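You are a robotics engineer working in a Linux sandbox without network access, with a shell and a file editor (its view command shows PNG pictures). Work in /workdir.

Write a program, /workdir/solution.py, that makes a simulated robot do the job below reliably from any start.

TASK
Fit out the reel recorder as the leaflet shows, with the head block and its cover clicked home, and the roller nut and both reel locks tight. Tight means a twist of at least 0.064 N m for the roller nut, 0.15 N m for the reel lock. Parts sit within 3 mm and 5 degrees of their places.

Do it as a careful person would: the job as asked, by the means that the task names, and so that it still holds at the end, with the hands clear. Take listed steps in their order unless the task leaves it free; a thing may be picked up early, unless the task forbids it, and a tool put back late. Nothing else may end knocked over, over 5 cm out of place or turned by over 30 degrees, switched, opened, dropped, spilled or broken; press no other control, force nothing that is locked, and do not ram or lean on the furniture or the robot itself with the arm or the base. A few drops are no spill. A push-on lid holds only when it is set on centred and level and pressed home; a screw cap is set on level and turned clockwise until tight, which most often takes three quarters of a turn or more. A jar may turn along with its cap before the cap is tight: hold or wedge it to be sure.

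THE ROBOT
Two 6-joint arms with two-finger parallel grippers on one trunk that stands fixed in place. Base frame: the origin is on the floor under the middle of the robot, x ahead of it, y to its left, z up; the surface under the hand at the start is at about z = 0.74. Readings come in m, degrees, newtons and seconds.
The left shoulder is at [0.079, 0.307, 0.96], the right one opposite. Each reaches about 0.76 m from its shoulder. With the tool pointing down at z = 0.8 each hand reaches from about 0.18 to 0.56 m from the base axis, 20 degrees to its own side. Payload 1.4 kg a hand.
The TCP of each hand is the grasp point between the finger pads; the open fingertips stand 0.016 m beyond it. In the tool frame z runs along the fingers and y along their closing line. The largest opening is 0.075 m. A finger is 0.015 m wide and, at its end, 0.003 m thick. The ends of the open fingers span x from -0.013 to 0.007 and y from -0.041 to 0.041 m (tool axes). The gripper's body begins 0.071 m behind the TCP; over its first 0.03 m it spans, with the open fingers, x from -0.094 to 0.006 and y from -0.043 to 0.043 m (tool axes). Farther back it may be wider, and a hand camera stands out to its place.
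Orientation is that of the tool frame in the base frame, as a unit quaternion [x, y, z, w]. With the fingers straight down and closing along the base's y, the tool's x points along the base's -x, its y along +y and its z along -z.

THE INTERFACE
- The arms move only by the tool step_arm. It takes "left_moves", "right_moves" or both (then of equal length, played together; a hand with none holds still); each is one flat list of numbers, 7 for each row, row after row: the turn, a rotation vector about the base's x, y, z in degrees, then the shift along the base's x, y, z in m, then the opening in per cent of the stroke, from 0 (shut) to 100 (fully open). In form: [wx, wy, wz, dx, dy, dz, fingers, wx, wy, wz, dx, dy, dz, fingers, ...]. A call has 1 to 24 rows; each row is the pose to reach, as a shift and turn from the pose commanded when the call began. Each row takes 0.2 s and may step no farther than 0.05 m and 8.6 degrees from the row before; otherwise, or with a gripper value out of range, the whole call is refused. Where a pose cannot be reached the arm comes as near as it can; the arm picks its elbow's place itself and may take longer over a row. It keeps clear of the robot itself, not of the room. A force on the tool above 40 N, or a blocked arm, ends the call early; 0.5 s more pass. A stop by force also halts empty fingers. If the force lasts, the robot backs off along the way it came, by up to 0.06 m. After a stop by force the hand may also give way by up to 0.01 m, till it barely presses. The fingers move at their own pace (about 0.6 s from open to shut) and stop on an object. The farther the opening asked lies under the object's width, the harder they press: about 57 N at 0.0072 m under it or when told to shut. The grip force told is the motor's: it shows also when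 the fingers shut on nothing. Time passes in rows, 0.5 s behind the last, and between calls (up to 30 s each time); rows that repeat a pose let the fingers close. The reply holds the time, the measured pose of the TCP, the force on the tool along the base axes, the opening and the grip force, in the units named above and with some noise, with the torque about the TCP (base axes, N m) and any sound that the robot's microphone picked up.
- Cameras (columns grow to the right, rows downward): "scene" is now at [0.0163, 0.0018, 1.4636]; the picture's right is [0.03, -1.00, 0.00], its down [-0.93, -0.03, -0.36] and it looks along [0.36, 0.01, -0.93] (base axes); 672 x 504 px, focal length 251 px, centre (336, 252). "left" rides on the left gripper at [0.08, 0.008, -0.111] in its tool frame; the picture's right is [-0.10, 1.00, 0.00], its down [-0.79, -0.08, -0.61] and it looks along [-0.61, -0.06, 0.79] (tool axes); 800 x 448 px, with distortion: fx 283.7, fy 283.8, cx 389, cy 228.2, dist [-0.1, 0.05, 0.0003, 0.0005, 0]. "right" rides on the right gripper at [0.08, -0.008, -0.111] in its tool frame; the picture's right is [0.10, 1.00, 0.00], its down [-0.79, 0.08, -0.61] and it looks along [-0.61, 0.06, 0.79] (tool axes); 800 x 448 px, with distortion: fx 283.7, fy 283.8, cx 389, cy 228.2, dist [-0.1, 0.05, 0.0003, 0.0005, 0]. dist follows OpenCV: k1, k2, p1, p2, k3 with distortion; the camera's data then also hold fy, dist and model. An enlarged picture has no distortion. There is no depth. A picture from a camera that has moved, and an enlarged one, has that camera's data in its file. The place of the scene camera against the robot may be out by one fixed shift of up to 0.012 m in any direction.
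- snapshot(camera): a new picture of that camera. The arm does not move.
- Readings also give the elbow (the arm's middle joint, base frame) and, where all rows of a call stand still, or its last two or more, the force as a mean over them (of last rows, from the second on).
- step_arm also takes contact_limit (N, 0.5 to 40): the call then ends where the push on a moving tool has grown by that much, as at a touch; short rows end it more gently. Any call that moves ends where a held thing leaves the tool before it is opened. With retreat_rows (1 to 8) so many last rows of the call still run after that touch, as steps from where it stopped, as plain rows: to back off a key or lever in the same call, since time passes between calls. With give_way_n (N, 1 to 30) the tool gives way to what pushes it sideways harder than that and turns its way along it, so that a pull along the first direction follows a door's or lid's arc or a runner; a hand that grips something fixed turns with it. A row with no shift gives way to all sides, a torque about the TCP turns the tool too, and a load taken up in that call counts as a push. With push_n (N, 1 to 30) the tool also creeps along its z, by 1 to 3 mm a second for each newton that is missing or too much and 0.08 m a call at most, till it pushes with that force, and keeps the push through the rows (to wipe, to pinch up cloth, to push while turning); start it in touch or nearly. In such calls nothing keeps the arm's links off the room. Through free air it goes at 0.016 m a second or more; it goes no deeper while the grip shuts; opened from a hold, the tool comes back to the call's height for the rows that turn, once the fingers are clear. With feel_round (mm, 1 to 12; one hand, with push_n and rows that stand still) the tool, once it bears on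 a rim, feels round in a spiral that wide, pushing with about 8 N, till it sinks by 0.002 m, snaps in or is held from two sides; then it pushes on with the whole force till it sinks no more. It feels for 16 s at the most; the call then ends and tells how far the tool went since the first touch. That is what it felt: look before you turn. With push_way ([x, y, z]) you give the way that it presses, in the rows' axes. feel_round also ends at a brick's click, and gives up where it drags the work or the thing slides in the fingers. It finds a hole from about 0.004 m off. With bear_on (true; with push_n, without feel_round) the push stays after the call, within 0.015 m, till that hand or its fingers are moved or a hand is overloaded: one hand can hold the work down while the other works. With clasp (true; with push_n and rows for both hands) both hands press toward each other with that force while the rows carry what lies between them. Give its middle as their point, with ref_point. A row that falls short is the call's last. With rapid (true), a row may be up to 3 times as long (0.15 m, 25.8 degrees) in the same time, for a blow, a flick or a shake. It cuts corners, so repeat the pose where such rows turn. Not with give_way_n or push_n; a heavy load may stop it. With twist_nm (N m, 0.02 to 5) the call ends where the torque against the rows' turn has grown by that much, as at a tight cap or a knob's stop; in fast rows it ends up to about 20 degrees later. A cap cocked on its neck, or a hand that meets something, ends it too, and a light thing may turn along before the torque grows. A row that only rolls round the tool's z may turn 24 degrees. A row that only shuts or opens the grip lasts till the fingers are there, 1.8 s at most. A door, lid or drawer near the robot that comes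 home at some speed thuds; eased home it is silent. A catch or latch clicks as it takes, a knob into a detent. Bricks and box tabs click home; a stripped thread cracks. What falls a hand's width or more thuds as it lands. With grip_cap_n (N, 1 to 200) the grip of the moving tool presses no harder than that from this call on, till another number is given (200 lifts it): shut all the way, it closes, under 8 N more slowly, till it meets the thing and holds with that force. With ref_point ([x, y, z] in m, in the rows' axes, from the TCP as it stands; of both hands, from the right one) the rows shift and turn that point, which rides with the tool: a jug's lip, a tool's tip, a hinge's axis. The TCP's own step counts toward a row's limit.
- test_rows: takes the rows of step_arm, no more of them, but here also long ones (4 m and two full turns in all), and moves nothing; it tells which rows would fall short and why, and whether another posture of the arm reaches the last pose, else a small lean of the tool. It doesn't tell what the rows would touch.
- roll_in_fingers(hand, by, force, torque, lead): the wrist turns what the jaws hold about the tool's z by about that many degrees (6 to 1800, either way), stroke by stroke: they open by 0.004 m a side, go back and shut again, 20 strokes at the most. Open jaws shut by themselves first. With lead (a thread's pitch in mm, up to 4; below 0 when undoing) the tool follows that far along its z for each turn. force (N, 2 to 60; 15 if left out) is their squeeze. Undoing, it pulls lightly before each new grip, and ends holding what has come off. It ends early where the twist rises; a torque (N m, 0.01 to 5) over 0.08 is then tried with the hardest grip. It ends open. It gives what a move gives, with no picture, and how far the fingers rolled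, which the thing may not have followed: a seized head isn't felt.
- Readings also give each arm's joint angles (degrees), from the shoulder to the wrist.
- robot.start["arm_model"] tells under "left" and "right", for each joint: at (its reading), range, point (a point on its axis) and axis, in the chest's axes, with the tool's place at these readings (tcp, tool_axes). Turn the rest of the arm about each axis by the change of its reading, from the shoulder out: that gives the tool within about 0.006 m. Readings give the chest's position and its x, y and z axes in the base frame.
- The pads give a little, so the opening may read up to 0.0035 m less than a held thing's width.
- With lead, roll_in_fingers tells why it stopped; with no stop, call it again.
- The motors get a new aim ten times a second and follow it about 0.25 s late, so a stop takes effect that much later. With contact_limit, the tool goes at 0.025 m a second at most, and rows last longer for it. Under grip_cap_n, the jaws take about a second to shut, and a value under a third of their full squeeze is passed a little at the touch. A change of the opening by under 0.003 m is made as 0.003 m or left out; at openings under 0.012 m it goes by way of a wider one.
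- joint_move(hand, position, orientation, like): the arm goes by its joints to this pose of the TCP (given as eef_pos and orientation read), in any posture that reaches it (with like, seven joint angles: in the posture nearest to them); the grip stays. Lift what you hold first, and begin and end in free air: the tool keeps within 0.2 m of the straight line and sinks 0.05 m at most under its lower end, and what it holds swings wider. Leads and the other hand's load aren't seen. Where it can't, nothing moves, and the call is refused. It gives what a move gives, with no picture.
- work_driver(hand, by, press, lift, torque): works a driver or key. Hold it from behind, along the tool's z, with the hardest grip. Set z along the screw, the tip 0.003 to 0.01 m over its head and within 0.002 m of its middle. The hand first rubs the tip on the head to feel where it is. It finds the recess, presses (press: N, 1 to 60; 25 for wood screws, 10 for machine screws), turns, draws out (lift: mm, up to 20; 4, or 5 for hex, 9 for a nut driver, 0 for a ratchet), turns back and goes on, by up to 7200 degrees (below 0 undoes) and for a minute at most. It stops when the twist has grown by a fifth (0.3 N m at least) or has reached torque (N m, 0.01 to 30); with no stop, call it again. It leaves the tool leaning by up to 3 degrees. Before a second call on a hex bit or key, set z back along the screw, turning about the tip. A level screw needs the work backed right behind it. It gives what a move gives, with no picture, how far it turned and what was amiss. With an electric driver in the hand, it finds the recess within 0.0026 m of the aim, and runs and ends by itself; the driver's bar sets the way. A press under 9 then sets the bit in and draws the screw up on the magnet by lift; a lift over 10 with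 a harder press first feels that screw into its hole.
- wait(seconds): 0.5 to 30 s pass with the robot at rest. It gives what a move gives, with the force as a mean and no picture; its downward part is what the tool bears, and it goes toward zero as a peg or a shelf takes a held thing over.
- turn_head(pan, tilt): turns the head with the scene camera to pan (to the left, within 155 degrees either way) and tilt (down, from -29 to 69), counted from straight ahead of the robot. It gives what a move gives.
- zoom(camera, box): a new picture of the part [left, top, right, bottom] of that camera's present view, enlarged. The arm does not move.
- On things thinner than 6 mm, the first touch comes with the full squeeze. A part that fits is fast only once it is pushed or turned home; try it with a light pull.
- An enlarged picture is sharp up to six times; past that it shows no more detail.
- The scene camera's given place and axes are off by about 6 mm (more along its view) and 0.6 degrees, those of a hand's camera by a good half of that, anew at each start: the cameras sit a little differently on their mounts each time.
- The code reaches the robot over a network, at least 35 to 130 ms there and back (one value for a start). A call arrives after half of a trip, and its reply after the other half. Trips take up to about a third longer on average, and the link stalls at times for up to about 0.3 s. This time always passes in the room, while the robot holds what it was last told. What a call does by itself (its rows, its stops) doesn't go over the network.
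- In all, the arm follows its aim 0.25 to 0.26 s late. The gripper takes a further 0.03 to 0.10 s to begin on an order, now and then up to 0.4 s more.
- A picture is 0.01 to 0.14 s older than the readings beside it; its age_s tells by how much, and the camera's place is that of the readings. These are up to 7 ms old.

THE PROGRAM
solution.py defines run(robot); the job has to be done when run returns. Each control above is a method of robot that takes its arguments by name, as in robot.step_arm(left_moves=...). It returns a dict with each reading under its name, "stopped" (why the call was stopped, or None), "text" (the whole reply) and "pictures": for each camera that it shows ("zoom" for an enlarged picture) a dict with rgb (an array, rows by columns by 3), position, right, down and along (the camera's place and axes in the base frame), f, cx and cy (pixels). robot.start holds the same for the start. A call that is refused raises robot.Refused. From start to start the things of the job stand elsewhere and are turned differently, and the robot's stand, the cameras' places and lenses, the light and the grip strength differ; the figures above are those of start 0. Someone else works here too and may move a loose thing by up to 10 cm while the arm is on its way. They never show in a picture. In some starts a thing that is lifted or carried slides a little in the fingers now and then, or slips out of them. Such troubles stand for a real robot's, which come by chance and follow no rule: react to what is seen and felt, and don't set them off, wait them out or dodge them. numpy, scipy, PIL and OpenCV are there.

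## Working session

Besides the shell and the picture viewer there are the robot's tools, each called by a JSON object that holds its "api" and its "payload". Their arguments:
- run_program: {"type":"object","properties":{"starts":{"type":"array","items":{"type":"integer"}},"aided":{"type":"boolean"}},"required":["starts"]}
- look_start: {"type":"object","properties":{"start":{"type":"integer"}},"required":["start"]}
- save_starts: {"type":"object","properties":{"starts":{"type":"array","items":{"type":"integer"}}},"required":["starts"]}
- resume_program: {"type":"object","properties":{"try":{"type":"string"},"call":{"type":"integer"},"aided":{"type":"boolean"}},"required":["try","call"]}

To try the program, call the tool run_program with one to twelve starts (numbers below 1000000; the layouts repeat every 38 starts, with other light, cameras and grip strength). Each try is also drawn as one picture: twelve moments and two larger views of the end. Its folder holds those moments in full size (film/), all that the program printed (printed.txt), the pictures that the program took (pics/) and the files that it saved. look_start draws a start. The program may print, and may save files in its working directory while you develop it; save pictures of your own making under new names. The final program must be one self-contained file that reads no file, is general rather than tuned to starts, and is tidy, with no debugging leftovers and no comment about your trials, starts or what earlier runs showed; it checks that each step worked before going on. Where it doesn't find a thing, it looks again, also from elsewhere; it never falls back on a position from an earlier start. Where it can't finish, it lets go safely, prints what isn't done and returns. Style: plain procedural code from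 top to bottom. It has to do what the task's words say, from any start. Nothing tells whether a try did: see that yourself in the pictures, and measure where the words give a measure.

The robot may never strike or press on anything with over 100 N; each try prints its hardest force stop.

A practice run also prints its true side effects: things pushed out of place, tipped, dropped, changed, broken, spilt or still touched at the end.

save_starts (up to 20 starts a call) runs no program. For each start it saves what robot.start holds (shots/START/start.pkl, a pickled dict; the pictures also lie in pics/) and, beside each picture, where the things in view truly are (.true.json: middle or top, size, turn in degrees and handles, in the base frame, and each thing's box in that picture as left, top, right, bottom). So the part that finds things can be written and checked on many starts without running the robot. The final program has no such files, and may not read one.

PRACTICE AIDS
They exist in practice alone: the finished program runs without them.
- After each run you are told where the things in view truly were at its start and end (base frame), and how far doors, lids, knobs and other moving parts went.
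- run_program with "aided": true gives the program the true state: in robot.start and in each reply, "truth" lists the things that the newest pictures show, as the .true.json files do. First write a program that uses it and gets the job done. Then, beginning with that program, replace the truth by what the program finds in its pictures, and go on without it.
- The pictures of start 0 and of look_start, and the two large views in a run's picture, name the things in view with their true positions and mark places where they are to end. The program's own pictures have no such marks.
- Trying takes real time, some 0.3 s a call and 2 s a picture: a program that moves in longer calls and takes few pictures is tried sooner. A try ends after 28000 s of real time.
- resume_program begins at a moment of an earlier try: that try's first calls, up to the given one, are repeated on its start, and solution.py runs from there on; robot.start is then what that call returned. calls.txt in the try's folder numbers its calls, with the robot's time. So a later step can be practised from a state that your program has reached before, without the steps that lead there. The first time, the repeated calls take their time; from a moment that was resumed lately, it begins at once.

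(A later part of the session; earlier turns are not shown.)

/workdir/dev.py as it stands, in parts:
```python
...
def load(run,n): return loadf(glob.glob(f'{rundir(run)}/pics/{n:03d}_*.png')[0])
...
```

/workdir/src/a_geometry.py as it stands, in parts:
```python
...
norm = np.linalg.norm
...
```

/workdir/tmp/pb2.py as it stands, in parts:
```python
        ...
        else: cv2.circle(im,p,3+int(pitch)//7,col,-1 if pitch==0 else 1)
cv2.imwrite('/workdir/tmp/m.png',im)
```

View /workdir/runs/031_start37/film.png

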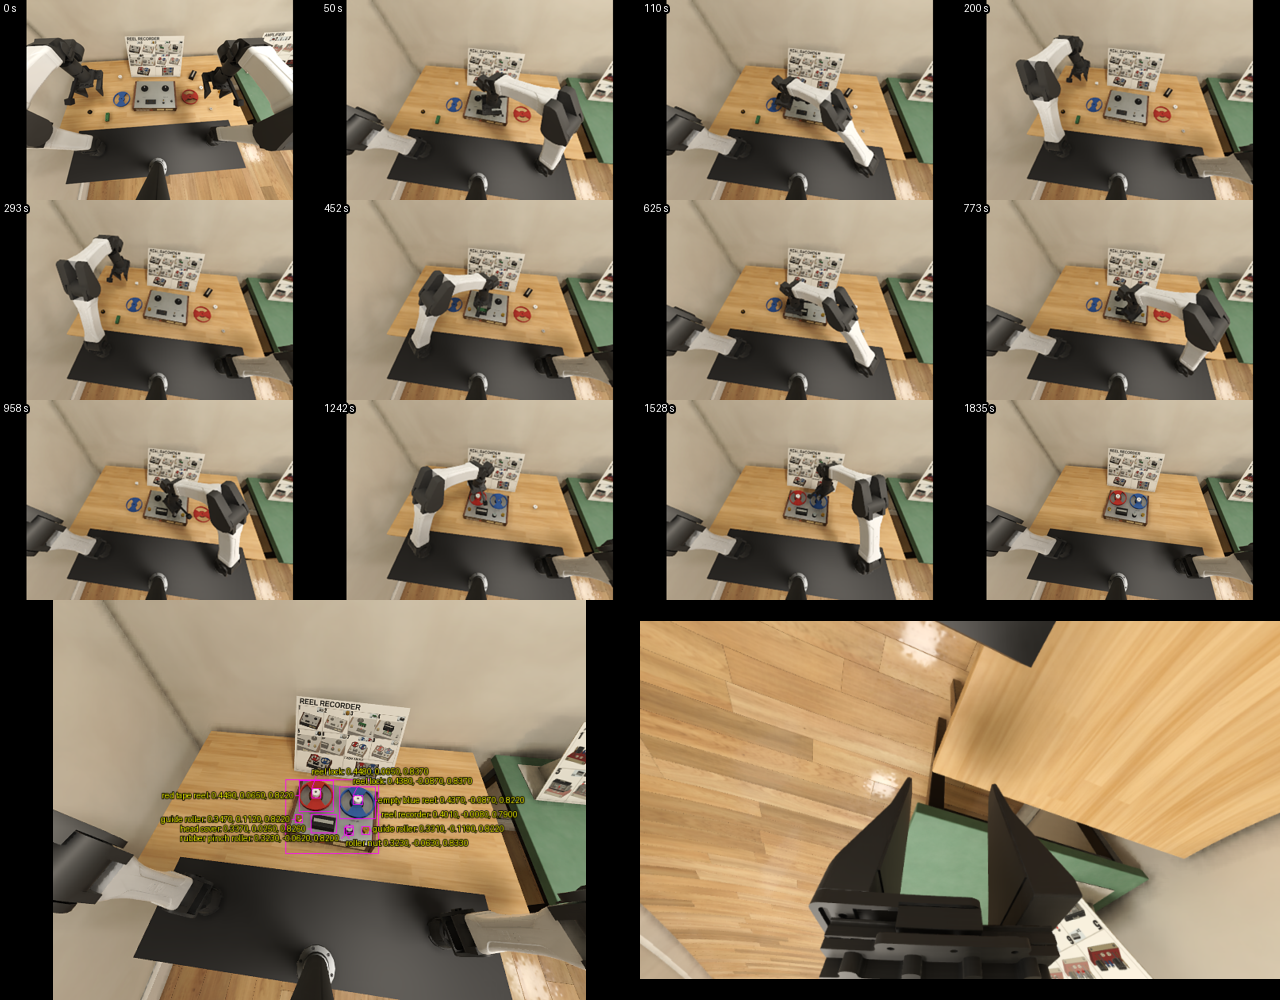

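```bash
cd /workdir; cat > tmp/chk31.py <<'E'
import numpy as np
R={
26:((0.45,-0.038,-90),[(0.387,0.078,.822),(0.388,-0.154,.822),(0.376,-0.098,.82),(0.492,0.039,.822),(0.492,-0.114,.822),(0.384,-0.01,.826),(0.376,-0.099,.833),(0.491,0.038,.837),(0.492,-0.114,.837)],91,92,-92),
27:((0.425,0.11,-90),[(0.363,0.226,.822),(0.363,-0.007,.822),(0.351,0.05,.82),(0.467,0.186,.822),(0.467,0.034,.822),(0.359,0.138,.826),(0.351,0.05,.833),(0.467,0.186,.837),(0.467,0.034,.837)],-90,-87,-92),
28:((0.345,-0.063,1),[(0.23,-0.128,.822),(0.462,-0.123,.822),(0.407,-0.136,.82),(0.267,-0.023,.822),(0.42,-0.019,.822),(0.319,-0.13,.826),(0.407,-0.136,.833),(0.268,-0.023,.837),(0.42,-0.019,.837)],-179,178,-175),
29:((0.42,0.006,-87),[(0.352,0.12,.822),(0.364,-0.112,.822),(0.349,-0.057,.82),(0.458,0.084,.822),(0.465,-0.067,.822),(0.353,0.031,.826),(0.349,-0.057,.833),(0.458,0.084,.837),(0.466,-0.068,.837)],93,92,-89),
30:((0.526,0.063,-89),[(0.461,0.178,.822),(0.465,-0.054,.822),(0.453,0.002,.82),(0.567,0.14,.822),(0.568,-0.012,.822),(0.459,0.09,.826),(0.452,0.002,.833),(0.566,0.14,.837),(0.569,-0.012,.837)],91,-88,-28),
31:((0.376,0.016,-88),[(0.31,0.129,.822),(0.318,-0.103,.822),(0.304,-0.047,.82),(0.415,0.093,.822),(0.42,-0.059,.822),(0.309,0.041,.826),(0.304,-0.047,.833),(0.415,0.093,.837),(0.421,-0.059,.837)],-88,-85,92),
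32:((0.488,0.129,-72),[(0.393,0.221,.822),(0.464,-0.001,.822),(0.436,0.05,.82),(0.504,0.215,.822),(0.551,0.07,.822),(0.416,0.135,.826),(0.436,0.049,.833),(0.504,0.214,.837),(0.551,0.069,.837)],108,106,106),
33:((0.382,-0.062,-119),[(0.384,0.069,.822),(0.271,-0.134,.822),(0.288,-0.078,.82),(0.455,-0.017,.822),(0.381,-0.149,.822),(0.338,-0.006,.826),(0.288,-0.079,.833),(0.455,-0.016,.837),(0.381,-0.149,.837)],-119,-117,-122),
34:((0.348,0.059,-87),[(0.281,0.172,.822),(0.292,-0.06,.822),(0.277,-0.004,.82),(0.386,0.137,.822),(0.395,-0.015,.822),(0.281,0.084,.826),(0.278,-0.005,.833),(0.387,0.137,.837),(0.394,-0.015,.837)],-87,-89,-79),
35:((0.394,0.06,-90),[(0.332,0.176,.822),(0.331,-0.056,.822),(0.319,0.001,.82),(0.436,0.136,.822),(0.435,-0.016,.822),(0.328,0.088,.826),(0.319,0.0,.833),(0.436,0.136,.837),(0.435,-0.016,.837)],90,88,-88),
36:((0.382,0.004,-92),[(0.324,0.122,.822),(0.317,-0.11,.822),(0.307,-0.053,.82),(0.426,0.078,.822),(0.422,-0.073,.822),(0.317,0.034,.826),(0.307,-0.054,.833),(0.427,0.079,.837),(0.422,-0.073,.837)],88,-93,-89),
37:((0.401,-0.008,-94),[(0.347,0.112,.822),(0.331,-0.119,.822),(0.323,-0.062,.82),(0.449,0.065,.822),(0.437,-0.087,.822),(0.337,0.025,.826),(0.323,-0.063,.833),(0.448,0.065,.837),(0.438,-0.087,.837)],-94,97,-90),
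}
seat=np.array([(-117,-62),(117,-62),(61,-74),(-77,43),(77,43),(-28,-66),(61,-74),(-77,43),(77,43)],float)
for s,((x,y,a),P,c,r,b) in R.items():
    t=np.radians(a);M=np.array([[np.cos(t),np.sin(t)],[-np.sin(t),np.cos(t)]])
    L=(np.array(P)[:,:2]-[x,y])@M.T*1000
    w=lambda v:(v-a+90)%180-90
    print(s,np.round(np.linalg.norm(L-seat,axis=1),1),'cover',w(c),'red',w(r),'blue',w(b))
E
python3 tmp/chk31.py; head -5 runs/031_start26/calls.txt; sed -n 100,112p runs/031_start26/calls.txt | cut -c1-260; cat runs/031_start26/printed.txt
```

```text
26 [1.4 1.  1.  1.  1.4 0.  0.  2.2 1.4] cover 1 red 2 blue -2
27 [1.  0.  1.  1.4 1.4 0.  1.  1.4 1.4] cover 0 red 3 blue -2
28 [1.3 1.1 0.3 1.7 1.3 1.  0.3 1.8 1.3] cover 0 red -3 blue 4
29 [0.4 2.1 1.8 1.5 2.6 0.6 1.8 1.5 1.2] cover 0 red -1 blue -2
30 [1.3 1.5 1.3 1.  2.6 0.5 1.7 1.8 1.8] cover 0 red 1 blue 61
31 [1.8 0.2 0.6 1.9 1.7 0.7 0.6 1.9 0.8] cover 0 red 3 blue 0
32 [0.2 1.3 1.9 1.2 1.9 0.6 1.  1.9 1.7] cover 0 red -2 blue -2
33 [1.5 0.3 1.5 2.5 1.7 0.5 0.6 2.  1.7] cover 0 red 2 blue -3
34 [1.2 1.1 1.8 1.5 0.6 0.6 1.1 1.1 1.2] cover 0 red -2 blue 8
35 [1.  1.4 2.2 1.4 2.2 0.  1.4 1.4 2.2] cover 0 red -2 blue 2
36 [1.1 1.3 1.8 2.2 1.5 0.3 1.1 0.8 1.5] cover 0 red -1 blue 3
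37 [1.1 1.4 1.7 0.9 1.7 0.5 0.7 1.5 1. ] cover 0 red 11 blue 4
1 1.2 s turn_head
2 4.8 s step_arm
3 8.6 s step_arm
4 8.7 s snapshot
5 13.4 s step_arm
100 165.0 s step_arm
101 165.1 s snapshot
102 167.1 s step_arm
103 168.6 s step_arm
104 168.7 s snapshot
105 169.0 s zoom
106 171.3 s step_arm
107 172.9 s step_arm
108 174.4 s step_arm
109 176.0 s step_arm
110 177.1 s wait
111 178.3 s step_arm
112 180.1 s step_arm
All parts are fitted.
```

```bash
cd /workdir; cat src/j_job.py; sed -n 95,150p src/b_shapes.py
```

```text
# ---------------------------------------------------------------- the job

def set_up(robot):
    job = SimpleNamespace(robot=robot, reply=robot.start, arms=[make_arm(robot.start, hand) for hand in HANDS], table=TABLE_HEIGHT,
                          recorder=None, leaflet=None, scene_fix=np.eye(4), calibration=np.zeros(21), clicked=False, poor_views=[], false_leads=[])
    job.parts = [SimpleNamespace(name=name, kind=KINDS[name], seat=shift(*np.array(seat) * MM), pin=pin * MM, lead=lead * MM, torque=torque,
                                 clicks=name.startswith("head"), pose=None, seated=False, home=False, turned=0.0, done=False)
                 for name, seat, pin, lead, torque in STEPS]
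    for arm in job.arms:
        fit_mount(arm, prepare(robot.start["pictures"][arm.hand]))
    return job


def choose_twin(job, part):
    """Of two like parts, takes for this seat the one that makes both moves easier."""
    twin = next((other for other in loose_parts(job) if other is not part and other.kind is part.kind and other.pose is not None), None)
    if twin:
        before = plan_move(job, part).cost + plan_move(job, twin).cost
        part.pose, twin.pose = twin.pose, part.pose
        if plan_move(job, part).cost + plan_move(job, twin).cost > before:
            part.pose, twin.pose = twin.pose, part.pose


def bring(job, part):
    """One go at getting a part onto its pin; gives the arm that did it."""
    choose_twin(job, part)
    plan = plan_move(job, part)
    note("PLAN", part.name, plan.arm.hand, plan.hold and round(plan.hold.pitch / DEG), round(plan.cost, 1), plan.stop is not None, "call", job.robot.n)  # DEV
    if not np.isfinite(plan.cost):
        part.pose = None
    elif plan.hold is None:
        drag(job, part, plan)
    elif not pick_up(job, part, plan):
        return None
    elif plan.stop is not None:
        set_down(job, plan.arm, plan.stop)
    elif put_on(job, plan.arm, part):
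        let_go(job, plan.arm)
        return plan.arm
    else:
        put_back(job, plan.arm)
    return None


def make_fast(job, arm, part):
    """Screws a part on its pin tight, or sees to it that it is home."""
    if part.lead:
        part.seated = True
        return any(part.seated and screw_down(job, part) for _ in range(3))
    for attempt in range(4):
        seen = check_fitted(job, arm, part)
        if seen is None or (job.clicked if part.clicks else part.home and (attempt or seen.height < 0.0065)):
            return seen is not None
        plan = plan_press(job, part)
        if attempt == 3 or not np.isfinite(plan.cost):
            break
        press_again(job, part, plan)
        arm = plan.arm
    return False


def install(job, part):
    for _ in range(12):
        if job.robot.n > 2200: break  # DEV
        if part.pose is None and not find_again(job, part):
            job.false_leads.clear()
            if not find_again(job, part):
                break
        arm = bring(job, part)
        if arm and make_fast(job, arm, part):
            return True
        if part.seated:
            break
    return False


def do_steps(job):
    if not survey_furniture(job) or not calibrate_arms(job):
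        print("The recorder or its leaflet was not found.")
        return
    survey_parts(job, job.parts)
    corners = [part.pose[:2, 3] for part in job.parts if part.pose is not None]
    job.ground = ConvexHull(np.vstack(corners + [recorder_body(job)[0].points[:, :2]])).equations
    for part in job.parts:
        part.done = install(job, part)
        report(job, part)  # DEV
        if not part.done:
            return


def run(robot):
    robot = Counter(robot)  # DEV
    job = set_up(robot)
    try:
        do_steps(job)
    except robot.Refused as refusal:
        print(f"The robot refused a call: {refusal}")
    for arm in job.arms:
        if arm.held:
            put_back(job, arm)
        elif has_part(arm):
            let_go(job, arm)
        park(job, arm)
    undone = [part.name for part in job.parts if not part.done]
    print("Not done: " + ", ".join(undone) if undone else "All parts are fitted.")
        (11, 11, 16), 0, [(0, 22)], 2.5, (-0.6, 0.1, -0.9), 7.5),
    "pinch roller": kind(
        [drum(0, 0, [(14.42, 0.5), (14.42, 11.3), (13.7, 12)], 1), loop(circle(0, 0, 6.6, 12, 24), -1), loop(circle(0, 0, 3.35, 12, 20))],
        (14, 14, 12), 0, [(0, 28)], 2.5, BLACK, 10.5),
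    "roller nut": kind(
        [drum(0, 0, [(10.6, 3.8), (10.6, 13)]), loop(circle(0, 0, 9.85, 14)), loop(circle(0, 0, 3.35, 14, 20))],
        (10, 10, 14), 0, [(0, 20)], 3.5, (0.1, -0.17, 0.29), 7),
    "reel lock": kind(
        [drum(0, 0, [(15.25, 4.1), (15.25, 16.8), (14.3, 18)]), loop(circle(0, 0, 14.85, 17.4), -1), loop(circle(0, 0, 4.35, 18, 20), 1)],
        (15, 15, 18), 0, [(0, 29)], 4.5, (0.36, -0.21, 0.35), 9.5),
    "head block": kind(
        [slab(0, 1.6, 30, 10.4, 0, 19), loop(rectangle(0, 1.6, 30, 10.4, 19)), slab(0, -11, 23, 3, 3, 16, None),
         loop(circle(-20, 0, 3.33, 19, 20), 1), loop(circle(20, 0, 2.35, 19, 16), 1)],
        (30, 14, 19), 360, [(90, 26), (0, 60)], 4.5, (-0.6, -0.77, -0.15), 7.5),
    "head cover": kind(
        [slab(0, 0, 39.4, 20.4, 0.3, 32, 1, 0.6), loop(rectangle(0, 0, 34, 6.25, 32), -1)],
        (39.5, 20.5, 32), 180, [(90, 41)], 12, (-1.3, -0.14, 0.27), 16),
    "red reel": kind(reel_shape(), (64, 64, 12), 180, [(0, 51)], 2.5, (-0.55, 0.87, 0.19), 15),
    "blue reel": kind(reel_shape(), (64, 64, 12), 180, [(0, 44)], 2.5, (-0.5, -0.7, 0.87), 15),
}
PLAIN_REEL = [loop(circle(0, 0, 64.2, 12, 72)), drum(0, 0, [(64.2, 0.2), (64.2, 11.8)], 0, 72)]

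# A finger's cross-sections from its tip: z, front x, back x, thickness.
FINGER = ((16, 6, -4.6, 1.9), (14.5, 7, -7.5, 2.4), (-9.8, 7, -25, 6.6), (-30, 7, -38.4, 14.6), (-70, 7, -90, 30))


def finger_piece(side, opening, levels, spare, dark):
    corners = [(x, side * (opening / MM / 2 + y), z + spare) for z, front, back, thick in levels
               for x in (front + spare, back - spare) for y in (-spare, thick + spare)]
    return solid([corners], dark)


def finger_shape(opening):
    return [finger_piece(side, opening, *piece) for side in (-1, 1) for piece in ((FINGER[:3], 0, 1), (FINGER[2:], 1, None))]


def hand_shape(opening):
    """What fingers and gripper body hide, in the tool frame."""
    fingers = [finger_piece(side, opening, levels, 0.8, None) for side in (-1, 1) for levels in (FINGER[:3], FINGER[2:])]
    return fingers + [slab(-44, 0, 56, 52, -130, -66, None)]


# The leaflet's steps: kind, seat on the deck (mm), top of the pin that it goes over (mm), thread pitch (mm), twist (N m).
STEPS = (("guide roller", (-117, -62, 4), 24, 0, 0), ("guide roller", (117, -62, 4), 24, 0, 0),
         ("head block", (-28, -66, 6), 18, 0, 0), ("head cover", (-28, -66, 0), 6, 0, 0),
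         ("pinch roller", (61, -74, 4), 27, 0, 0), ("roller nut", (61, -74, 16), 27, 1.0, 0.064),
         ("red reel", (-77, 43, 6), 31, 0, 0), ("blue reel", (77, 43, 6), 31, 0, 0),
         ("reel lock", (-77, 43, 18), 31, 1.25, 0.15), ("reel lock", (77, 43, 18), 31, 1.25, 0.15))
THREAD_TURNS = 6
BLOCK_TOP = 0.025
```

```bash
cd /workdir; sed -n 188,212p src/i_handling.py; grep -n "def screw_down" -A75 src/i_handling.py; sed -n 66,92p src/b_shapes.py
```

```text
    if fit and reach:
        calibrate(job, arm, view, fit)
    if fit:
        seat.pose = view.pose @ fit.pose @ seat.on_deck
    return fit is not None


def over_seat(part, seat, height):
    """The part's pose so high over its pin, and over the head block where it is to cover that."""
    return shift(0, 0, max(part.pin, BLOCK_TOP) - part.seat[2, 3] + height) @ seat.pose


def choose_seat(job, arm, part):
    """The held part's seat, turned as suits the arm; None if the arm cannot get the part there."""
    poses, unlike = seat_options(job, part)
    things, tools = obstacles(job, part), poses @ inv(arm.holding)
    costs = np.minimum(pose_costs(job, arm, tools, arm.hold.opening, things, 0.035),
                       pose_costs(job, arm, poses @ arm.hold.tool, arm.hold.opening, things, 0.035) + 2)
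    costs += unlike + 1.2 * np.cos(angles_for(arm, tools)[:, 5]) ** 2 * (not part.kind.period)
    pose = poses[costs.argmin()]
    seat = SimpleNamespace(pose=pose, on_deck=inv(job.recorder) @ pose, rise=part.pin - part.seat[2, 3], tried=[], drift=np.zeros(2))
    return seat if costs.min() < np.inf else None


def bring_over_seat(job, arm, part):
406:def screw_down(job, part):
407-    """Turns a nut down stroke by stroke, till fresh grips cannot turn it with well over the twist asked for.
408-
409-    The twist also rises by chance, so the more of the thread is left, the more stalls in a row it takes.
410-    """
411-    plan = plan_strokes(job, part)
412-    if plan is None:
413-        return False
414-    arm, thread, stalls = plan.arm, THREAD_TURNS * 2 * math.pi, 0
415-    note("STROKES", arm.hand, round(plan.hold.pitch / DEG), round(plan.span / DEG), round(plan.cost, 1))  # DEV
416-    make_room(job, arm)
417-    arm.hold, arm.fingers = plan.hold, 100 * plan.hold.opening / STROKE
418-    travel(job, arm, job.recorder @ part.seat @ shift(0, 0, 0.035) @ turn("z", plan.first) @ plan.hold.tool)
419-    rest(job)
420-    seen = check_fitted(job, arm, part)
421-    if seen is None:
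422-        return False
423-    foot, tight = upright(*seen.seat[:3, 3], heading(seen.seat)), False
424-    travel(job, arm, foot @ shift(0, 0, 0.035) @ turn("z", plan.first) @ plan.hold.tool)
425-    for _ in range(int(1.3 * thread / plan.span) + 8):
426-        axis = foot @ shift(0, 0, 0.0015 + part.lead * max(0.0, thread - part.turned) / (2 * math.pi))
427-        if tight or not take_hold(job, arm, axis @ turn("z", plan.first), plan.hold, 25):
428-            break
429-        angle, stalled = stroke(job, arm, part, plan, axis)
430-        part.turned += angle
431-        stalls = stalled * (1 + stalls * (angle < 35 * DEG))
432-        tight = stalls >= (2 if part.turned > thread - 10 * DEG else 3 if part.turned > thread - 160 * DEG else 5)
433-    if not tight:
434-        avoid(job, arm, tool_pose(arm))
435-    let_go(job, arm)
436-    seen = check_fitted(job, arm, part)
437-    return tight and seen is not None and (part.turned > 0.9 * thread or seen.height < 0.003)

LEAFLET = [loop([(-212, 0, 2), (212, 0, 2), (212, 139, 274), (-212, 139, 274)], -1)]
LEAFLET_LEAN = 27 * DEG


def reel_shape():
    shape = [loop(circle(0, 0, 64.2, 12, 72)), loop(circle(0, 0, 4.25, 12, 20)), drum(0, 0, [(22.7, 0), (22.7, 12)], None, 20)]
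    for middle in (0, 180):
        window = np.vstack([circle(0, 0, 58.1, 12, 20, middle - 53, middle + 53), circle(0, 0, 22.7, 12, 12, middle - 48, middle + 48)[::-1]])
        blade = np.vstack([circle(0, 0, 63.7, 12, 6, middle + 53, middle + 127), circle(0, 0, 22, 12, 2, middle + 48, middle + 132)])
        shape += [loop(window), solid([blade, blade - [0, 0, 12]], None)]
    return shape


def kind(shape, size, period, grips, low, colour, ring):
    """Size: half length, half width and height.  Period: the turn after which the part looks the same.
    Grips: (heading of the closing line, width).  Low: the finger tips' height over the part's foot.
    The colour shows on a ring of this radius on the top.
    """
    return SimpleNamespace(shape=shape, half=np.array(size[:2]) * MM, height=size[2] * MM, round=size[0] == size[1], period=period * DEG,
                           grips=[(angle * DEG, width * MM) for angle, width in grips], low=low * MM, colour=colour, ring=ring)


# Colours are given against the table's, as logarithms: lightness, red over green, blue over green.
WOOD, BLACK = (0, 0, 0), (-1.65, -0.17, 0.3)
KINDS = {
    "guide roller": kind(
```

View /workdir/runs/031_start30/film.png

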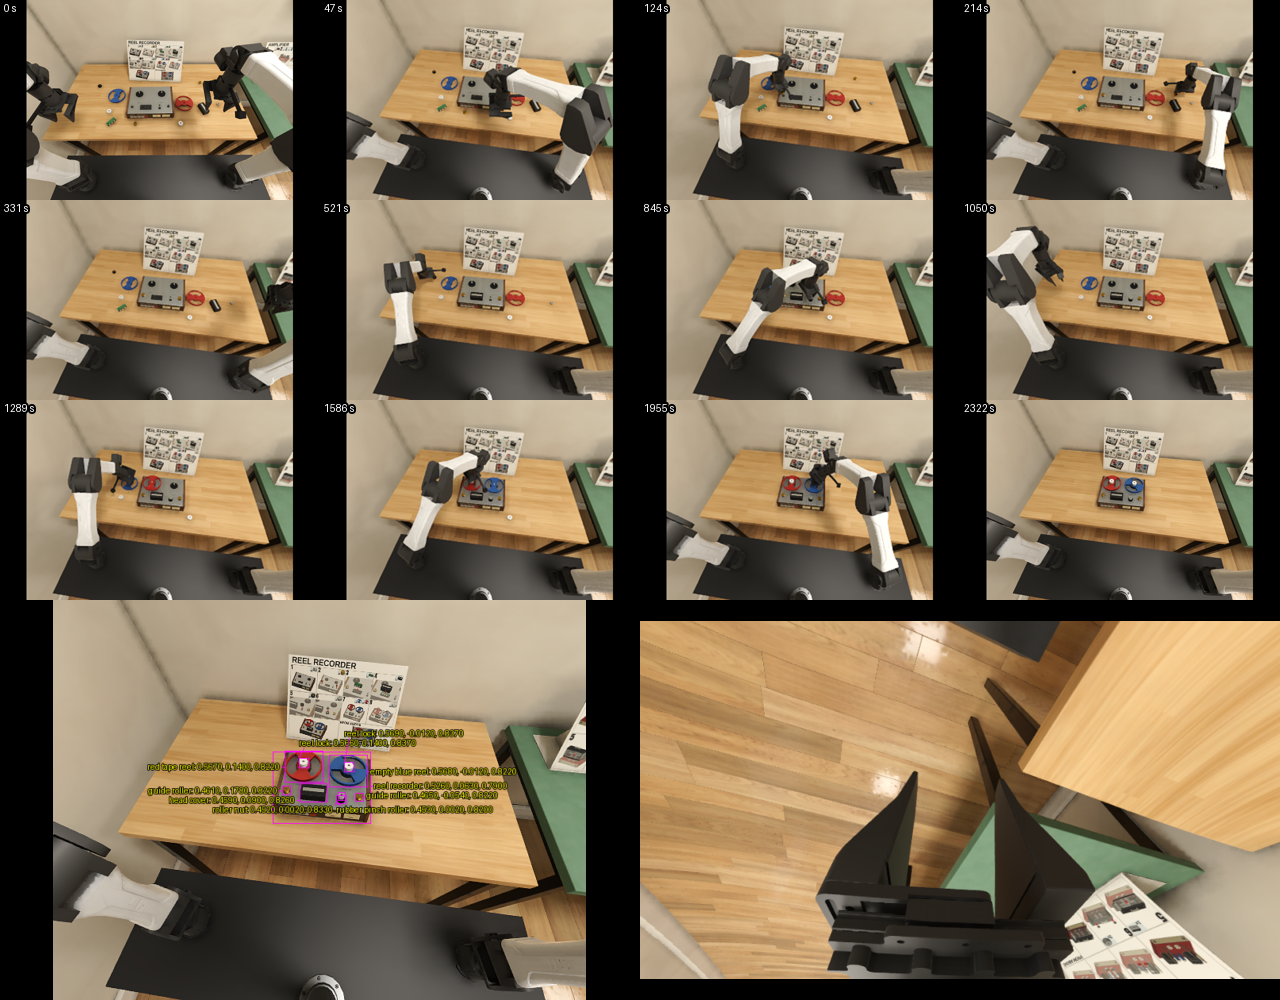

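```bash
cd /workdir; grep -n "def seat_options" -A16 src/*.py; cat src/i_handling.py | sed -n 1,187p
```

```text
src/g_planning.py:140:def seat_options(job, part):
src/g_planning.py-141-    """The poses in which a part may go onto its seat, and a cost for those that differ from the leaflet's."""
src/g_planning.py-142-    poses = look_alikes(job.recorder @ part.seat, 0 if part.kind.round else part.kind.period)
src/g_planning.py-143-    period = part.kind.period or 1e-9
src/g_planning.py-144-    return poses, np.array([4.0 * (abs(wrap(heading(inv(poses[0]) @ pose), period)) > 0.01) for pose in poses])
src/g_planning.py-145-
src/g_planning.py-146-
src/g_planning.py-147-def part_room(job, part, places, turned=False):
src/g_planning.py-148-    """How far the part, as it lies or else turned any way, would be from other things at each of these places on the table."""
src/g_planning.py-149-    half = part.kind.half / MM
src/g_planning.py-150-    points = np.vstack([circle(0, 0, share * (half[0] if part.kind.round else norm(half)), 8, 16) for share in (0.1, 0.55, 1)]) * MM
src/g_planning.py-151-    if not turned and not part.kind.round:
src/g_planning.py-152-        points = box_points((*-half, 8), (*half, 9), 15) @ part.pose[:3, :3].T
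src/g_planning.py-153-    return clearance(places[..., None, :] + points, obstacles(job, part))
src/g_planning.py-154-
src/g_planning.py-155-
src/g_planning.py-156-def free_spots(job, part, spacing, turned):


# ---------------------------------------------------------------- taking a part up and setting it down

def held_blockers(arm):
    return placed(plain_shape(arm.held.kind), inv(arm.mount) @ arm.holding, True) if arm.held else []


def see_lying(job, arm, part, reach):
    """Measures a loose part from the hand above it."""
    rest(job)
    kind, view = part.kind, look(job, arm)
    close = enlarge(job, arm.hand, view, apply(part.pose, box_corners(kind, reach + 0.004)))
    blockers, guess = view.hand + placed(furniture(job), inv(view.pose)), inv(view.pose) @ part.pose
    yaws = np.arange(-9, 10, 3) * DEG if kind.period else (0.0,)
    flips = (0, math.pi) if kind.period > math.pi else (0,)
    fits = [fit_part(close, kind, guess @ turn("z", flip), [0.01, 0.01, 0.004, 0.015, 0.015, 0.06], blockers, reach, yaws) for flip in flips]
    fit = max(fits, key=lambda each: each.share)
    match = likeness(top_colour(close, kind, fit.pose), top_view(job, [view], 0.006).table, kind.colour)
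    pose = view.pose @ fit.pose
    note("  lying", part.name, [round(each.share, 2) for each in fits], fit.count, "match", round(match, 2), tw(inv(part.pose) @ pose), "z", round(pose[2, 3], 4))  # DEV
    if fit.share < (0.5 if match > 0.02 else 0.8) or min(abs(pose[2, 3] - job.table), abs(pose[2, 3] - job.recorder[2, 3])) > 0.018:
        return False
    part.pose = upright(*pose[:3, 3], heading(pose))
    return True


def see_held(job, arm, view):
    """Measures how the part lies in the fingers; looks farther round if it has slid."""
    kind = arm.held.kind
    close = enlarge(job, arm.hand, view, apply(held_pose(arm), box_corners(kind, 0.008)))
    guess, spread = inv(arm.mount) @ arm.holding, [0.003] * 3 + [0.05] * 3
    fit = fit_part(close, kind, guess, spread, view.hand, 0.003)
    if fit.share < 0.7:
        for tip in (-20, -10, 0, 10, 20):
            other = fit_part(close, kind, inv(arm.mount) @ turn("y", tip * DEG) @ arm.holding, spread, view.hand, 0.01)
            fit = max(fit, other, key=lambda each: each.share - 0.05 * (each is other))
    note("  held", round(fit.share, 2), fit.count, tw(inv(guess) @ fit.pose))  # DEV
    if fit.share > 0.45:
        arm.holding = arm.mount @ fit.pose
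    return fit.share > 0.45


def take_hold(job, arm, pose, hold, force):
    """Closes the fingers on a part that stands at this pose; tells whether they have it by its whole width."""
    arm.hold = hold
    straight(job, arm, pose @ hold.tool, 0.008)
    if (tool_pose(arm) - pose @ hold.tool)[2, 3] > BLOCKED:
        return False
    settle(job, arm, pose, inv(hold.tool), (0.0015, 0.0018, 1.5 * DEG, hold.slack), tries=3)
    arm.holding = inv(hold.tool)
    arm.holding[[0, 2], 3] = (inv(tool_pose(arm)) @ pose)[[0, 2], 3]
    grip(job, arm, 0, grip_cap_n=force)
    trace(job, arm, "gripped")  # DEV
    return abs(arm.opening - hold.width) < 0.003


def let_go(job, arm, rise=0.035):
    arm.held = None
    grip(job, arm, max(arm.hold.opening, arm.opening + 0.008))
    take_bearings(job, arm)
    straight(job, arm, shift(0, 0, rise) @ tool_pose(arm), 0.012)
    rest(job)


def look_closer(job, arm, part, tool, reach):
    """Measures a part that is to be reached with this tool pose; if it does not show, its place becomes unknown."""
    if see_lying(job, arm, part, reach):
        return True
    avoid(job, arm, tool)
    job.false_leads.append(part.pose[:2, 3])
    part.pose = None
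    return False


def pick_up(job, part, plan):
    """Takes a part from the table.  Where it is not found, or is lost, its place becomes unknown."""
    arm, hold, part.pose = plan.arm, plan.hold, plan.pose
    tool = part.pose @ hold.tool
    make_room(job, arm)
    arm.fingers = 100 * hold.opening / STROKE
    if not travel(job, arm, shift(0, 0, 0.05) @ tool):
        avoid(job, arm, tool)
        return False
    for reach in (0.025, 0.005):
        if not look_closer(job, arm, part, tool, reach) or abs(wrap(heading(part.pose) - heading(plan.pose))) > 30 * DEG:
            return False
        if angles_for(arm, part.pose @ hold.tool)[2] < min(22 * DEG, angles_for(arm, tool)[2] - 4 * DEG):
            return False
        if reach > 0.01:
            above = shift(0, 0, part.kind.height - part.kind.low + 0.005) @ part.pose
            straight(job, arm, above @ hold.tool)
            settle(job, arm, above, inv(hold.tool), (0.002, 0.003, 1.5 * DEG, hold.slack))
    lying, part.pose = part.pose, None
    if take_hold(job, arm, lying, hold, 30):
        arm.held, arm.source = part, lying[:2, 3]
        straight(job, arm, shift(0, 0, 0.025) @ tool_pose(arm))
        rest(job)
        if has_part(arm):
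            if see_held(job, arm, look(job, arm)):
                return True
            straight(job, arm, shift(0, 0, -0.025) @ tool_pose(arm))
    avoid(job, arm, tool)
    let_go(job, arm)
    return False


def drag(job, part, plan):
    """Draws a part over the table with the shut fingers hooked behind it."""
    arm, tips = plan.arm, shift(0, 0, 0.016)

    def tools():
        return drag_tools(arm, part, plan.stop, plan.style[None])[:, 0]

    def over(height):
        first = tools()[0]
        return shift(0, 0, (part.pose - first @ tips)[2, 3] + part.kind.height + height) @ first

    make_room(job, arm)
    arm.fingers = 0.0
    send(job, arm, [arm.aim] * 4, grip_cap_n=10)
    travel(job, arm, over(0.04))
    for reach, height in ((0.02, 0.015), (0.006, 0.006)):
        if not look_closer(job, arm, part, tools()[0], reach):
            return
        straight(job, arm, over(height), 0.008)
    settle(job, arm, over(0.006) @ tips, tips, (0.0015, 0.004, 4 * DEG, 5 * DEG), tries=4)
    straight(job, arm, tools()[0], 0.003, down=0.5)
    path, back = tools(), (part.pose - plan.stop)[:2, 3]
    if (tool_pose(arm) - path[0])[2, 3] < BLOCKED:
        follow(job, arm, within_reach(arm, path, LEAST_BEND / 2), 0.005, down=1.0)
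        part.pose = plan.stop
    straight(job, arm, shift(*back / norm(back) * 0.004, 0.05) @ tool_pose(arm), 0.01)
    avoid(job, arm, path[0])
    if not see_lying(job, arm, part, 0.03):
        part.pose = None


def set_down(job, arm, spot):
    """Stands the held part on the table."""
    part = arm.held
    travel(job, arm, shift(0, 0, 0.02) @ spot @ inv(arm.holding))
    rest(job)
    if has_part(arm):
        see_held(job, arm, look(job, arm))
        straight(job, arm, shift(0, 0, -0.004) @ spot @ inv(arm.holding), 0.005, down=1.5)
        press(job, arm, arm.angles, 0)
        part.pose = upright(*held_pose(arm)[:2, 3], job.table, heading(held_pose(arm)))
    let_go(job, arm)


def put_back(job, arm):
    """Stands the held part near where it came from, at a spot and turn that leave the hand room."""
    if not has_part(arm):
        let_go(job, arm)
        return
    spots = np.concatenate([look_alikes(shift(*spot), 30 * DEG) for spot in free_spots(job, arm.held, 0.04, True)])
    costs = pose_costs(job, arm, spots @ inv(arm.holding), arm.hold.opening, obstacles(job, arm.held), 0.03)
    set_down(job, arm, spots[(np.minimum(costs, 1e4) + 10 * norm(spots[:, :2, 3] - arm.source, axis=1)).argmin()])


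# ---------------------------------------------------------------- putting a part on its pin

def press_home(job, arm, part, seat, least=14):
    """Slides the held part down its pin and presses it on, harder and harder; tells whether it got down or clicked."""
    goal = shift(0, 0, THREAD_TURNS * part.lead) @ seat
    goal = goal @ turn("z", heading(inv(goal) @ held_pose(arm)) * part.kind.round) @ inv(arm.holding)
    straight(job, arm, goal, 0.004, down=2)
    angles = within_reach(arm, goal, LEAST_BEND / 2)
    if part.clicks:
        arm.fingers = 0.0
        send(job, arm, [arm.aim] * 3, grip_cap_n=200)
    for force in (6,) if part.lead else (8, 14, 20, 26, 32, 38, 44):
        finished = part.clicks and job.clicked or press(job, arm, angles, force)
        short = (tool_pose(arm) - goal)[2, 3] + GIVE * force
        home = job.clicked if part.clicks else short < 0.0025 if part.lead else short < 0.004 and force >= least
        note("  press", force, tw(inv(goal @ arm.holding) @ held_pose(arm)), job.clicked, home)  # DEV
        if home or not finished:
            break
    press(job, arm, (angles + arm.angles) / 2 if home else arm.angles, 0)
    rest(job)
    return job.clicked if part.clicks else home


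def see_seat(job, arm, view, seat, reach=0.0):
    """Places the seat by the deck in this picture, which also goes into the calibration if it was searched for."""
    fit = sight_deck(job, view, reach, held_blockers(arm), seat.pose @ inv(seat.on_deck))
```

```bash
cd /workdir; for s in 26 27 28 29 30 31 32 33 34 35 36 37; do echo -n "$s: turn_head at: "; grep turn_head runs/031_start$s/calls.txt | awk '{printf "%s ",$1}'; echo -n " | scene pics: "; ls runs/031_start$s/pics | grep 'scene.png' | cut -d_ -f1 | tr '\n' ' '; echo -n "| total "; ls runs/031_start$s/pics/*.png | wc -l; done; grep -v "step_arm$\|snapshot$\|zoom$\|wait$\|turn_head$" runs/031_start*/calls.txt | head -20; grep -n "def find_again" -A40 src/h_survey.py
```

```text
26: turn_head at: 1  | scene pics: 000 005 041 659 680 716 741 767 806 808 | total 378
27: turn_head at: 1  | scene pics: 000 005 041 115 | total 241
28: turn_head at: 1  | scene pics: 000 005 042 119 | total 245
29: turn_head at: 1  | scene pics: 000 005 041 178 | total 245
30: turn_head at: 1  | scene pics: 000 005 041 163 707 | total 317
31: turn_head at: 1  | scene pics: 000 005 042 | total 239
32: turn_head at: 1  | scene pics: 000 005 041 701 726 | total 310
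33: turn_head at: 1  | scene pics: 000 005 044 | total 227
34: turn_head at: 1  | scene pics: 000 005 042 | total 225
35: turn_head at: 1  | scene pics: 000 005 041 197 | total 246
36: turn_head at: 1  | scene pics: 000 005 042 240 | total 251
37: turn_head at: 1  | scene pics: 000 005 041 125 149 173 215 217 423 | total 330
runs/031_start26/calls.txt:582 943.2 s joint_move
runs/031_start26/calls.txt:590 958.7 s joint_move
runs/031_start26/calls.txt:702 1133.7 s joint_move
runs/031_start26/calls.txt:1059 1801.6 s joint_move
runs/031_start26/calls.txt:1067 1816.7 s joint_move
runs/031_start26/calls.txt:1076 1830.5 s joint_move
runs/031_start26/calls.txt:1214 2132.7 s joint_move
runs/031_start26/calls.txt:1221 2147.3 s joint_move
runs/031_start27/calls.txt:270 386.3 s joint_move
runs/031_start27/calls.txt:277 398.6 s joint_move
runs/031_start27/calls.txt:462 793.0 s joint_move
runs/031_start27/calls.txt:469 807.6 s joint_move
runs/031_start27/calls.txt:477 841.8 s joint_move
runs/031_start27/calls.txt:737 1316.3 s joint_move
runs/031_start27/calls.txt:744 1331.2 s joint_move
runs/031_start27/calls.txt:888 1649.4 s joint_move
runs/031_start27/calls.txt:895 1663.9 s joint_move
runs/031_start28/calls.txt:340 467.6 s joint_move
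runs/031_start28/calls.txt:347 480.2 s joint_move
runs/031_start28/calls.txt:495 812.4 s joint_move
165:def find_again(job, part):
166-    """Looks over the whole table for all loose parts; then with the hands' cameras, also behind the recorder; then on the deck."""
167-    survey_parts(job, loose_parts(job))
168-    for arm, angle in itertools.product(job.arms, (0, 25, 50, -30)):
169-        if part.pose is None:
170-            view = lookout(job, arm, angle * DEG * (1 if arm.hand == "right" else -1), 0.43, 0.22, pitch=10 * DEG)
171-            assign(job, top_view(job, [view]), [other for other in loose_parts(job) if other.pose is None], view.hand)
172-    if part.pose is None:
173-        view = scene_view(job)
174-        deck = enlarge(job, "scene", view, apply(job.recorder, rectangle(0, 0, 0.153, 0.111, 0)))
175-        assign(job, top_view(job, [view, deck]), [part], on_deck=True)
176-    return part.pose is not None
177-
178-
179-def calibrate_arms(job):
180-    """Shows the deck to each hand from several sides; all that the head has seen then moves with the recorder."""
181-    before = job.recorder
182-    job.surveyed, job.sightings, job.calibration[:3] = np.array([*before[:2, 3], heading(before)]), [], 0
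183-    for arm in job.arms:
184-        toward = job.recorder[:2, 3] - arm.base[:2]
185-        for nearer, roll, pitch in ((0, 0, 0), (0.06, 60, 0), (0, -50, 10), (0.03, 0, 25), (0.08, 0, 10), (0.03, 30, 10), (0.03, -25, 0)):
186-            if sum(sighting[0] is arm for sighting in job.sightings) < 4:
187-                view = lookout(job, arm, math.atan2(toward[1], toward[0]), min(norm(toward) - 0.03, 0.42) - nearer, 0.18, roll * DEG, pitch * DEG)
188-                if not arm.held:
189-                    fit_mount(arm, view)
190-                    view.pose = tool_pose(arm) @ arm.mount
191-                fit = sight_deck(job, view, 0.035, held_blockers(arm))
192-                if fit:
193-                    calibrate(job, arm, view, fit)
194-        note("CALIB", arm.hand, arm.offsets / DEG, arm.sag * 1000, round(arm.mount_share, 2), tw(job.recorder))  # DEV
195-    change = job.recorder @ inv(before)
196-    job.scene_fix, job.leaflet = change @ job.scene_fix, change @ job.leaflet
197-    return all(any(sighting[0] is arm for sighting in job.sightings) for arm in job.arms)
198-
199-
200-def follow_recorder(job):
201-    """Looks from the head whether the recorder has been moved, and if so measures it anew."""
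202-    seen = find_recorder(job, scene_view(job))
203-    if seen is not None and (norm((seen - job.recorder)[:2, 3]) > 0.006 or abs(wrap(heading(seen) - heading(job.recorder))) > 2 * DEG):
204-        job.recorder = upright(*seen[:2, 3], job.table + DECK_HEIGHT, heading(seen))
205-        calibrate_arms(job)
```

```bash
cd /workdir; ls shots/0 shots/0/pics; python3 -c "
import json,glob
f=sorted(glob.glob('shots/0/**/*scene*.true.json',recursive=True))[0]
d=json.load(open(f))
print(type(d), list(d) if isinstance(d,dict) else len(d))
for t in (d if isinstance(d,list) else d.get('things',[])):
    if 'reel' in json.dumps(t): print(t)
"
```

```text
shots/0:
pics
start.pkl

shots/0/pics:
000_left.json
000_left.png
000_left.true.json
000_right.json
000_right.png
000_right.true.json
000_scene.json
000_scene.png
000_scene.true.json
<class 'dict'> ['time_s', 'things']
{'name': 'reel recorder', 'centre': [0.416, 0.049, 0.79], 'size': [0.306, 0.224, 0.101], 'yaw': -8.0, 'tilt': 0, 'foot_top_z': [0.74, 0.841], 'box': [273, 158, 365, 263]}
{'name': 'red tape reel', 'centre': [0.393, -0.19, 0.746], 'size': [0.127, 0.127, 0.012], 'yaw': -130.0, 'tilt': 0, 'foot_top_z': [0.74, 0.752], 'box': [377, 204, 418, 241]}
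{'name': 'empty blue reel', 'centre': [0.629, 0.41, 0.746], 'size': [0.127, 0.127, 0.012], 'yaw': -160.0, 'tilt': 0, 'foot_top_z': [0.74, 0.752], 'box': [205, 143, 242, 174]}
{'name': 'reel lock', 'centre': [0.315, 0.295, 0.749], 'size': [0.03, 0.029, 0.018], 'yaw': 107.0, 'tilt': 0, 'foot_top_z': [0.74, 0.758], 'box': [236, 234, 248, 245]}
{'name': 'reel lock', 'centre': [0.534, -0.177, 0.749], 'size': [0.03, 0.029, 0.018], 'yaw': -104.0, 'tilt': 0, 'foot_top_z': [0.74, 0.758], 'box': [386, 179, 396, 189]}
```

```bash
cd /workdir; cat mp.py; ls runs/031_start26/pics/*.png | xargs -n1 basename | awk -F_ '$1>=560 && $1<=900' | tr '\n' ' '
```

```text
"""mp.py RUN COLS W call...  -> pictures of those calls"""
import sys; from dev import *
d=rundir(sys.argv[1]); m=picmap(sys.argv[1]); cs=[]
for a in sys.argv[4:]:
    if '-' in a: lo,hi=map(int,a.split('-')); cs+=[c for c in sorted(m) if lo<=c<=hi]
    else: cs.append(int(a))
ims=[]
for c in cs:
    im=cv2.imread(m[c])[:,:,::-1].copy(); cv2.putText(im,str(c),(5,25),0,0.9,(255,0,255),2); ims.append(im)
sheet(ims,int(sys.argv[2]),w=int(sys.argv[3])); print(cs)
645_right.png 646_zoom.png 651_right.png 652_zoom.png 655_right.png 656_zoom.png 659_scene.png 660_zoom.png 661_zoom.png 662_zoom.png 663_zoom.png 664_zoom.png 665_zoom.png 666_zoom.png 667_zoom.png 668_zoom.png 669_zoom.png 670_zoom.png 671_zoom.png 676_right.png 677_zoom.png 680_scene.png 681_zoom.png 682_zoom.png 683_zoom.png 684_zoom.png 685_zoom.png 686_zoom.png 687_zoom.png 688_zoom.png 689_zoom.png 690_zoom.png 691_zoom.png 692_zoom.png 697_right.png 698_zoom.png 701_right.png 702_zoom.png 711_right.png 712_zoom.png 716_scene.png 717_zoom.png 718_zoom.png 719_zoom.png 720_zoom.png 721_zoom.png 722_zoom.png 723_zoom.png 724_zoom.png 725_zoom.png 726_zoom.png 727_zoom.png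 728_zoom.png 733_right.png 734_zoom.png 737_right.png 738_zoom.png 741_scene.png 742_zoom.png 743_zoom.png 744_zoom.png 745_zoom.png 746_zoom.png 747_zoom.png 748_zoom.png 749_zoom.png 750_zoom.png 751_zoom.png 752_zoom.png 753_zoom.png 757_left.png 763_right.png 764_zoom.png 767_scene.png 768_zoom.png 769_zoom.png 770_zoom.png 771_zoom.png 772_zoom.png 773_zoom.png 774_zoom.png 775_zoom.png 776_zoom.png 777_zoom.png 778_zoom.png 779_zoom.png 782_left.png 785_left.png 788_left.png 791_left.png 795_right.png 798_right.png 801_right.png 804_right.png 806_scene.png 807_zoom.png 808_scene.png 809_zoom.png 810_zoom.png 811_zoom.png 812_zoom.png 813_zoom.png 814_zoom.png 815_zoom.png 816_zoom.png 817_zoom.png 818_zoom.png 819_zoom.png 820_zoom.png 825_right.png 826_zoom.png 829_right.png 830_zoom.png 837_right.png 838_zoom.png 841_right.png 842_zoom.png 846_right.png 847_zoom.png 852_right.png 853_zoom.png 857_right.png 858_zoom.png 863_right.png 867_right.png 869_right.png 872_right.png 873_zoom.png 878_right.png 882_right.png 884_right.png 888_right.png 891_right.png 892_zoom.png 
```

```bash
cd /workdir; cat > tmp/mm.py <<'E'
import sys,glob,cv2,numpy as np,os
run,cols,w=sys.argv[1],int(sys.argv[2]),int(sys.argv[3]); kinds=sys.argv[4].split(',')
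lo,hi=map(int,sys.argv[5].split('-'))
fs=[f for f in glob.glob(f'runs/{run}/pics/*.png') if lo<=int(os.path.basename(f).split('_')[0])<=hi and os.path.basename(f).split('_')[1][:-4] in kinds]
fs.sort(key=lambda f:int(os.path.basename(f).split('_')[0]))
h=int(w*0.56); ims=[]
for f in fs:
    im=cv2.imread(f); s=min(w/im.shape[1],h/im.shape[0]); im=cv2.resize(im,None,fx=s,fy=s,interpolation=cv2.INTER_AREA)
    c=np.zeros((h,w,3),np.uint8); c[:im.shape[0],:im.shape[1]]=im[:h,:w]; cv2.putText(c,os.path.basename(f)[:-4],(4,16),0,0.5,(255,0,255),1); ims.append(c)
while len(ims)%cols: ims.append(np.zeros((h,w,3),np.uint8))
cv2.imwrite('tmp/m.png',np.vstack([np.hstack(ims[i:i+cols]) for i in range(0,len(ims),cols)])); print(len(fs))
E
python3 tmp/mm.py 031_start26 5 380 left,right,scene 630-860
```

```text
33
```

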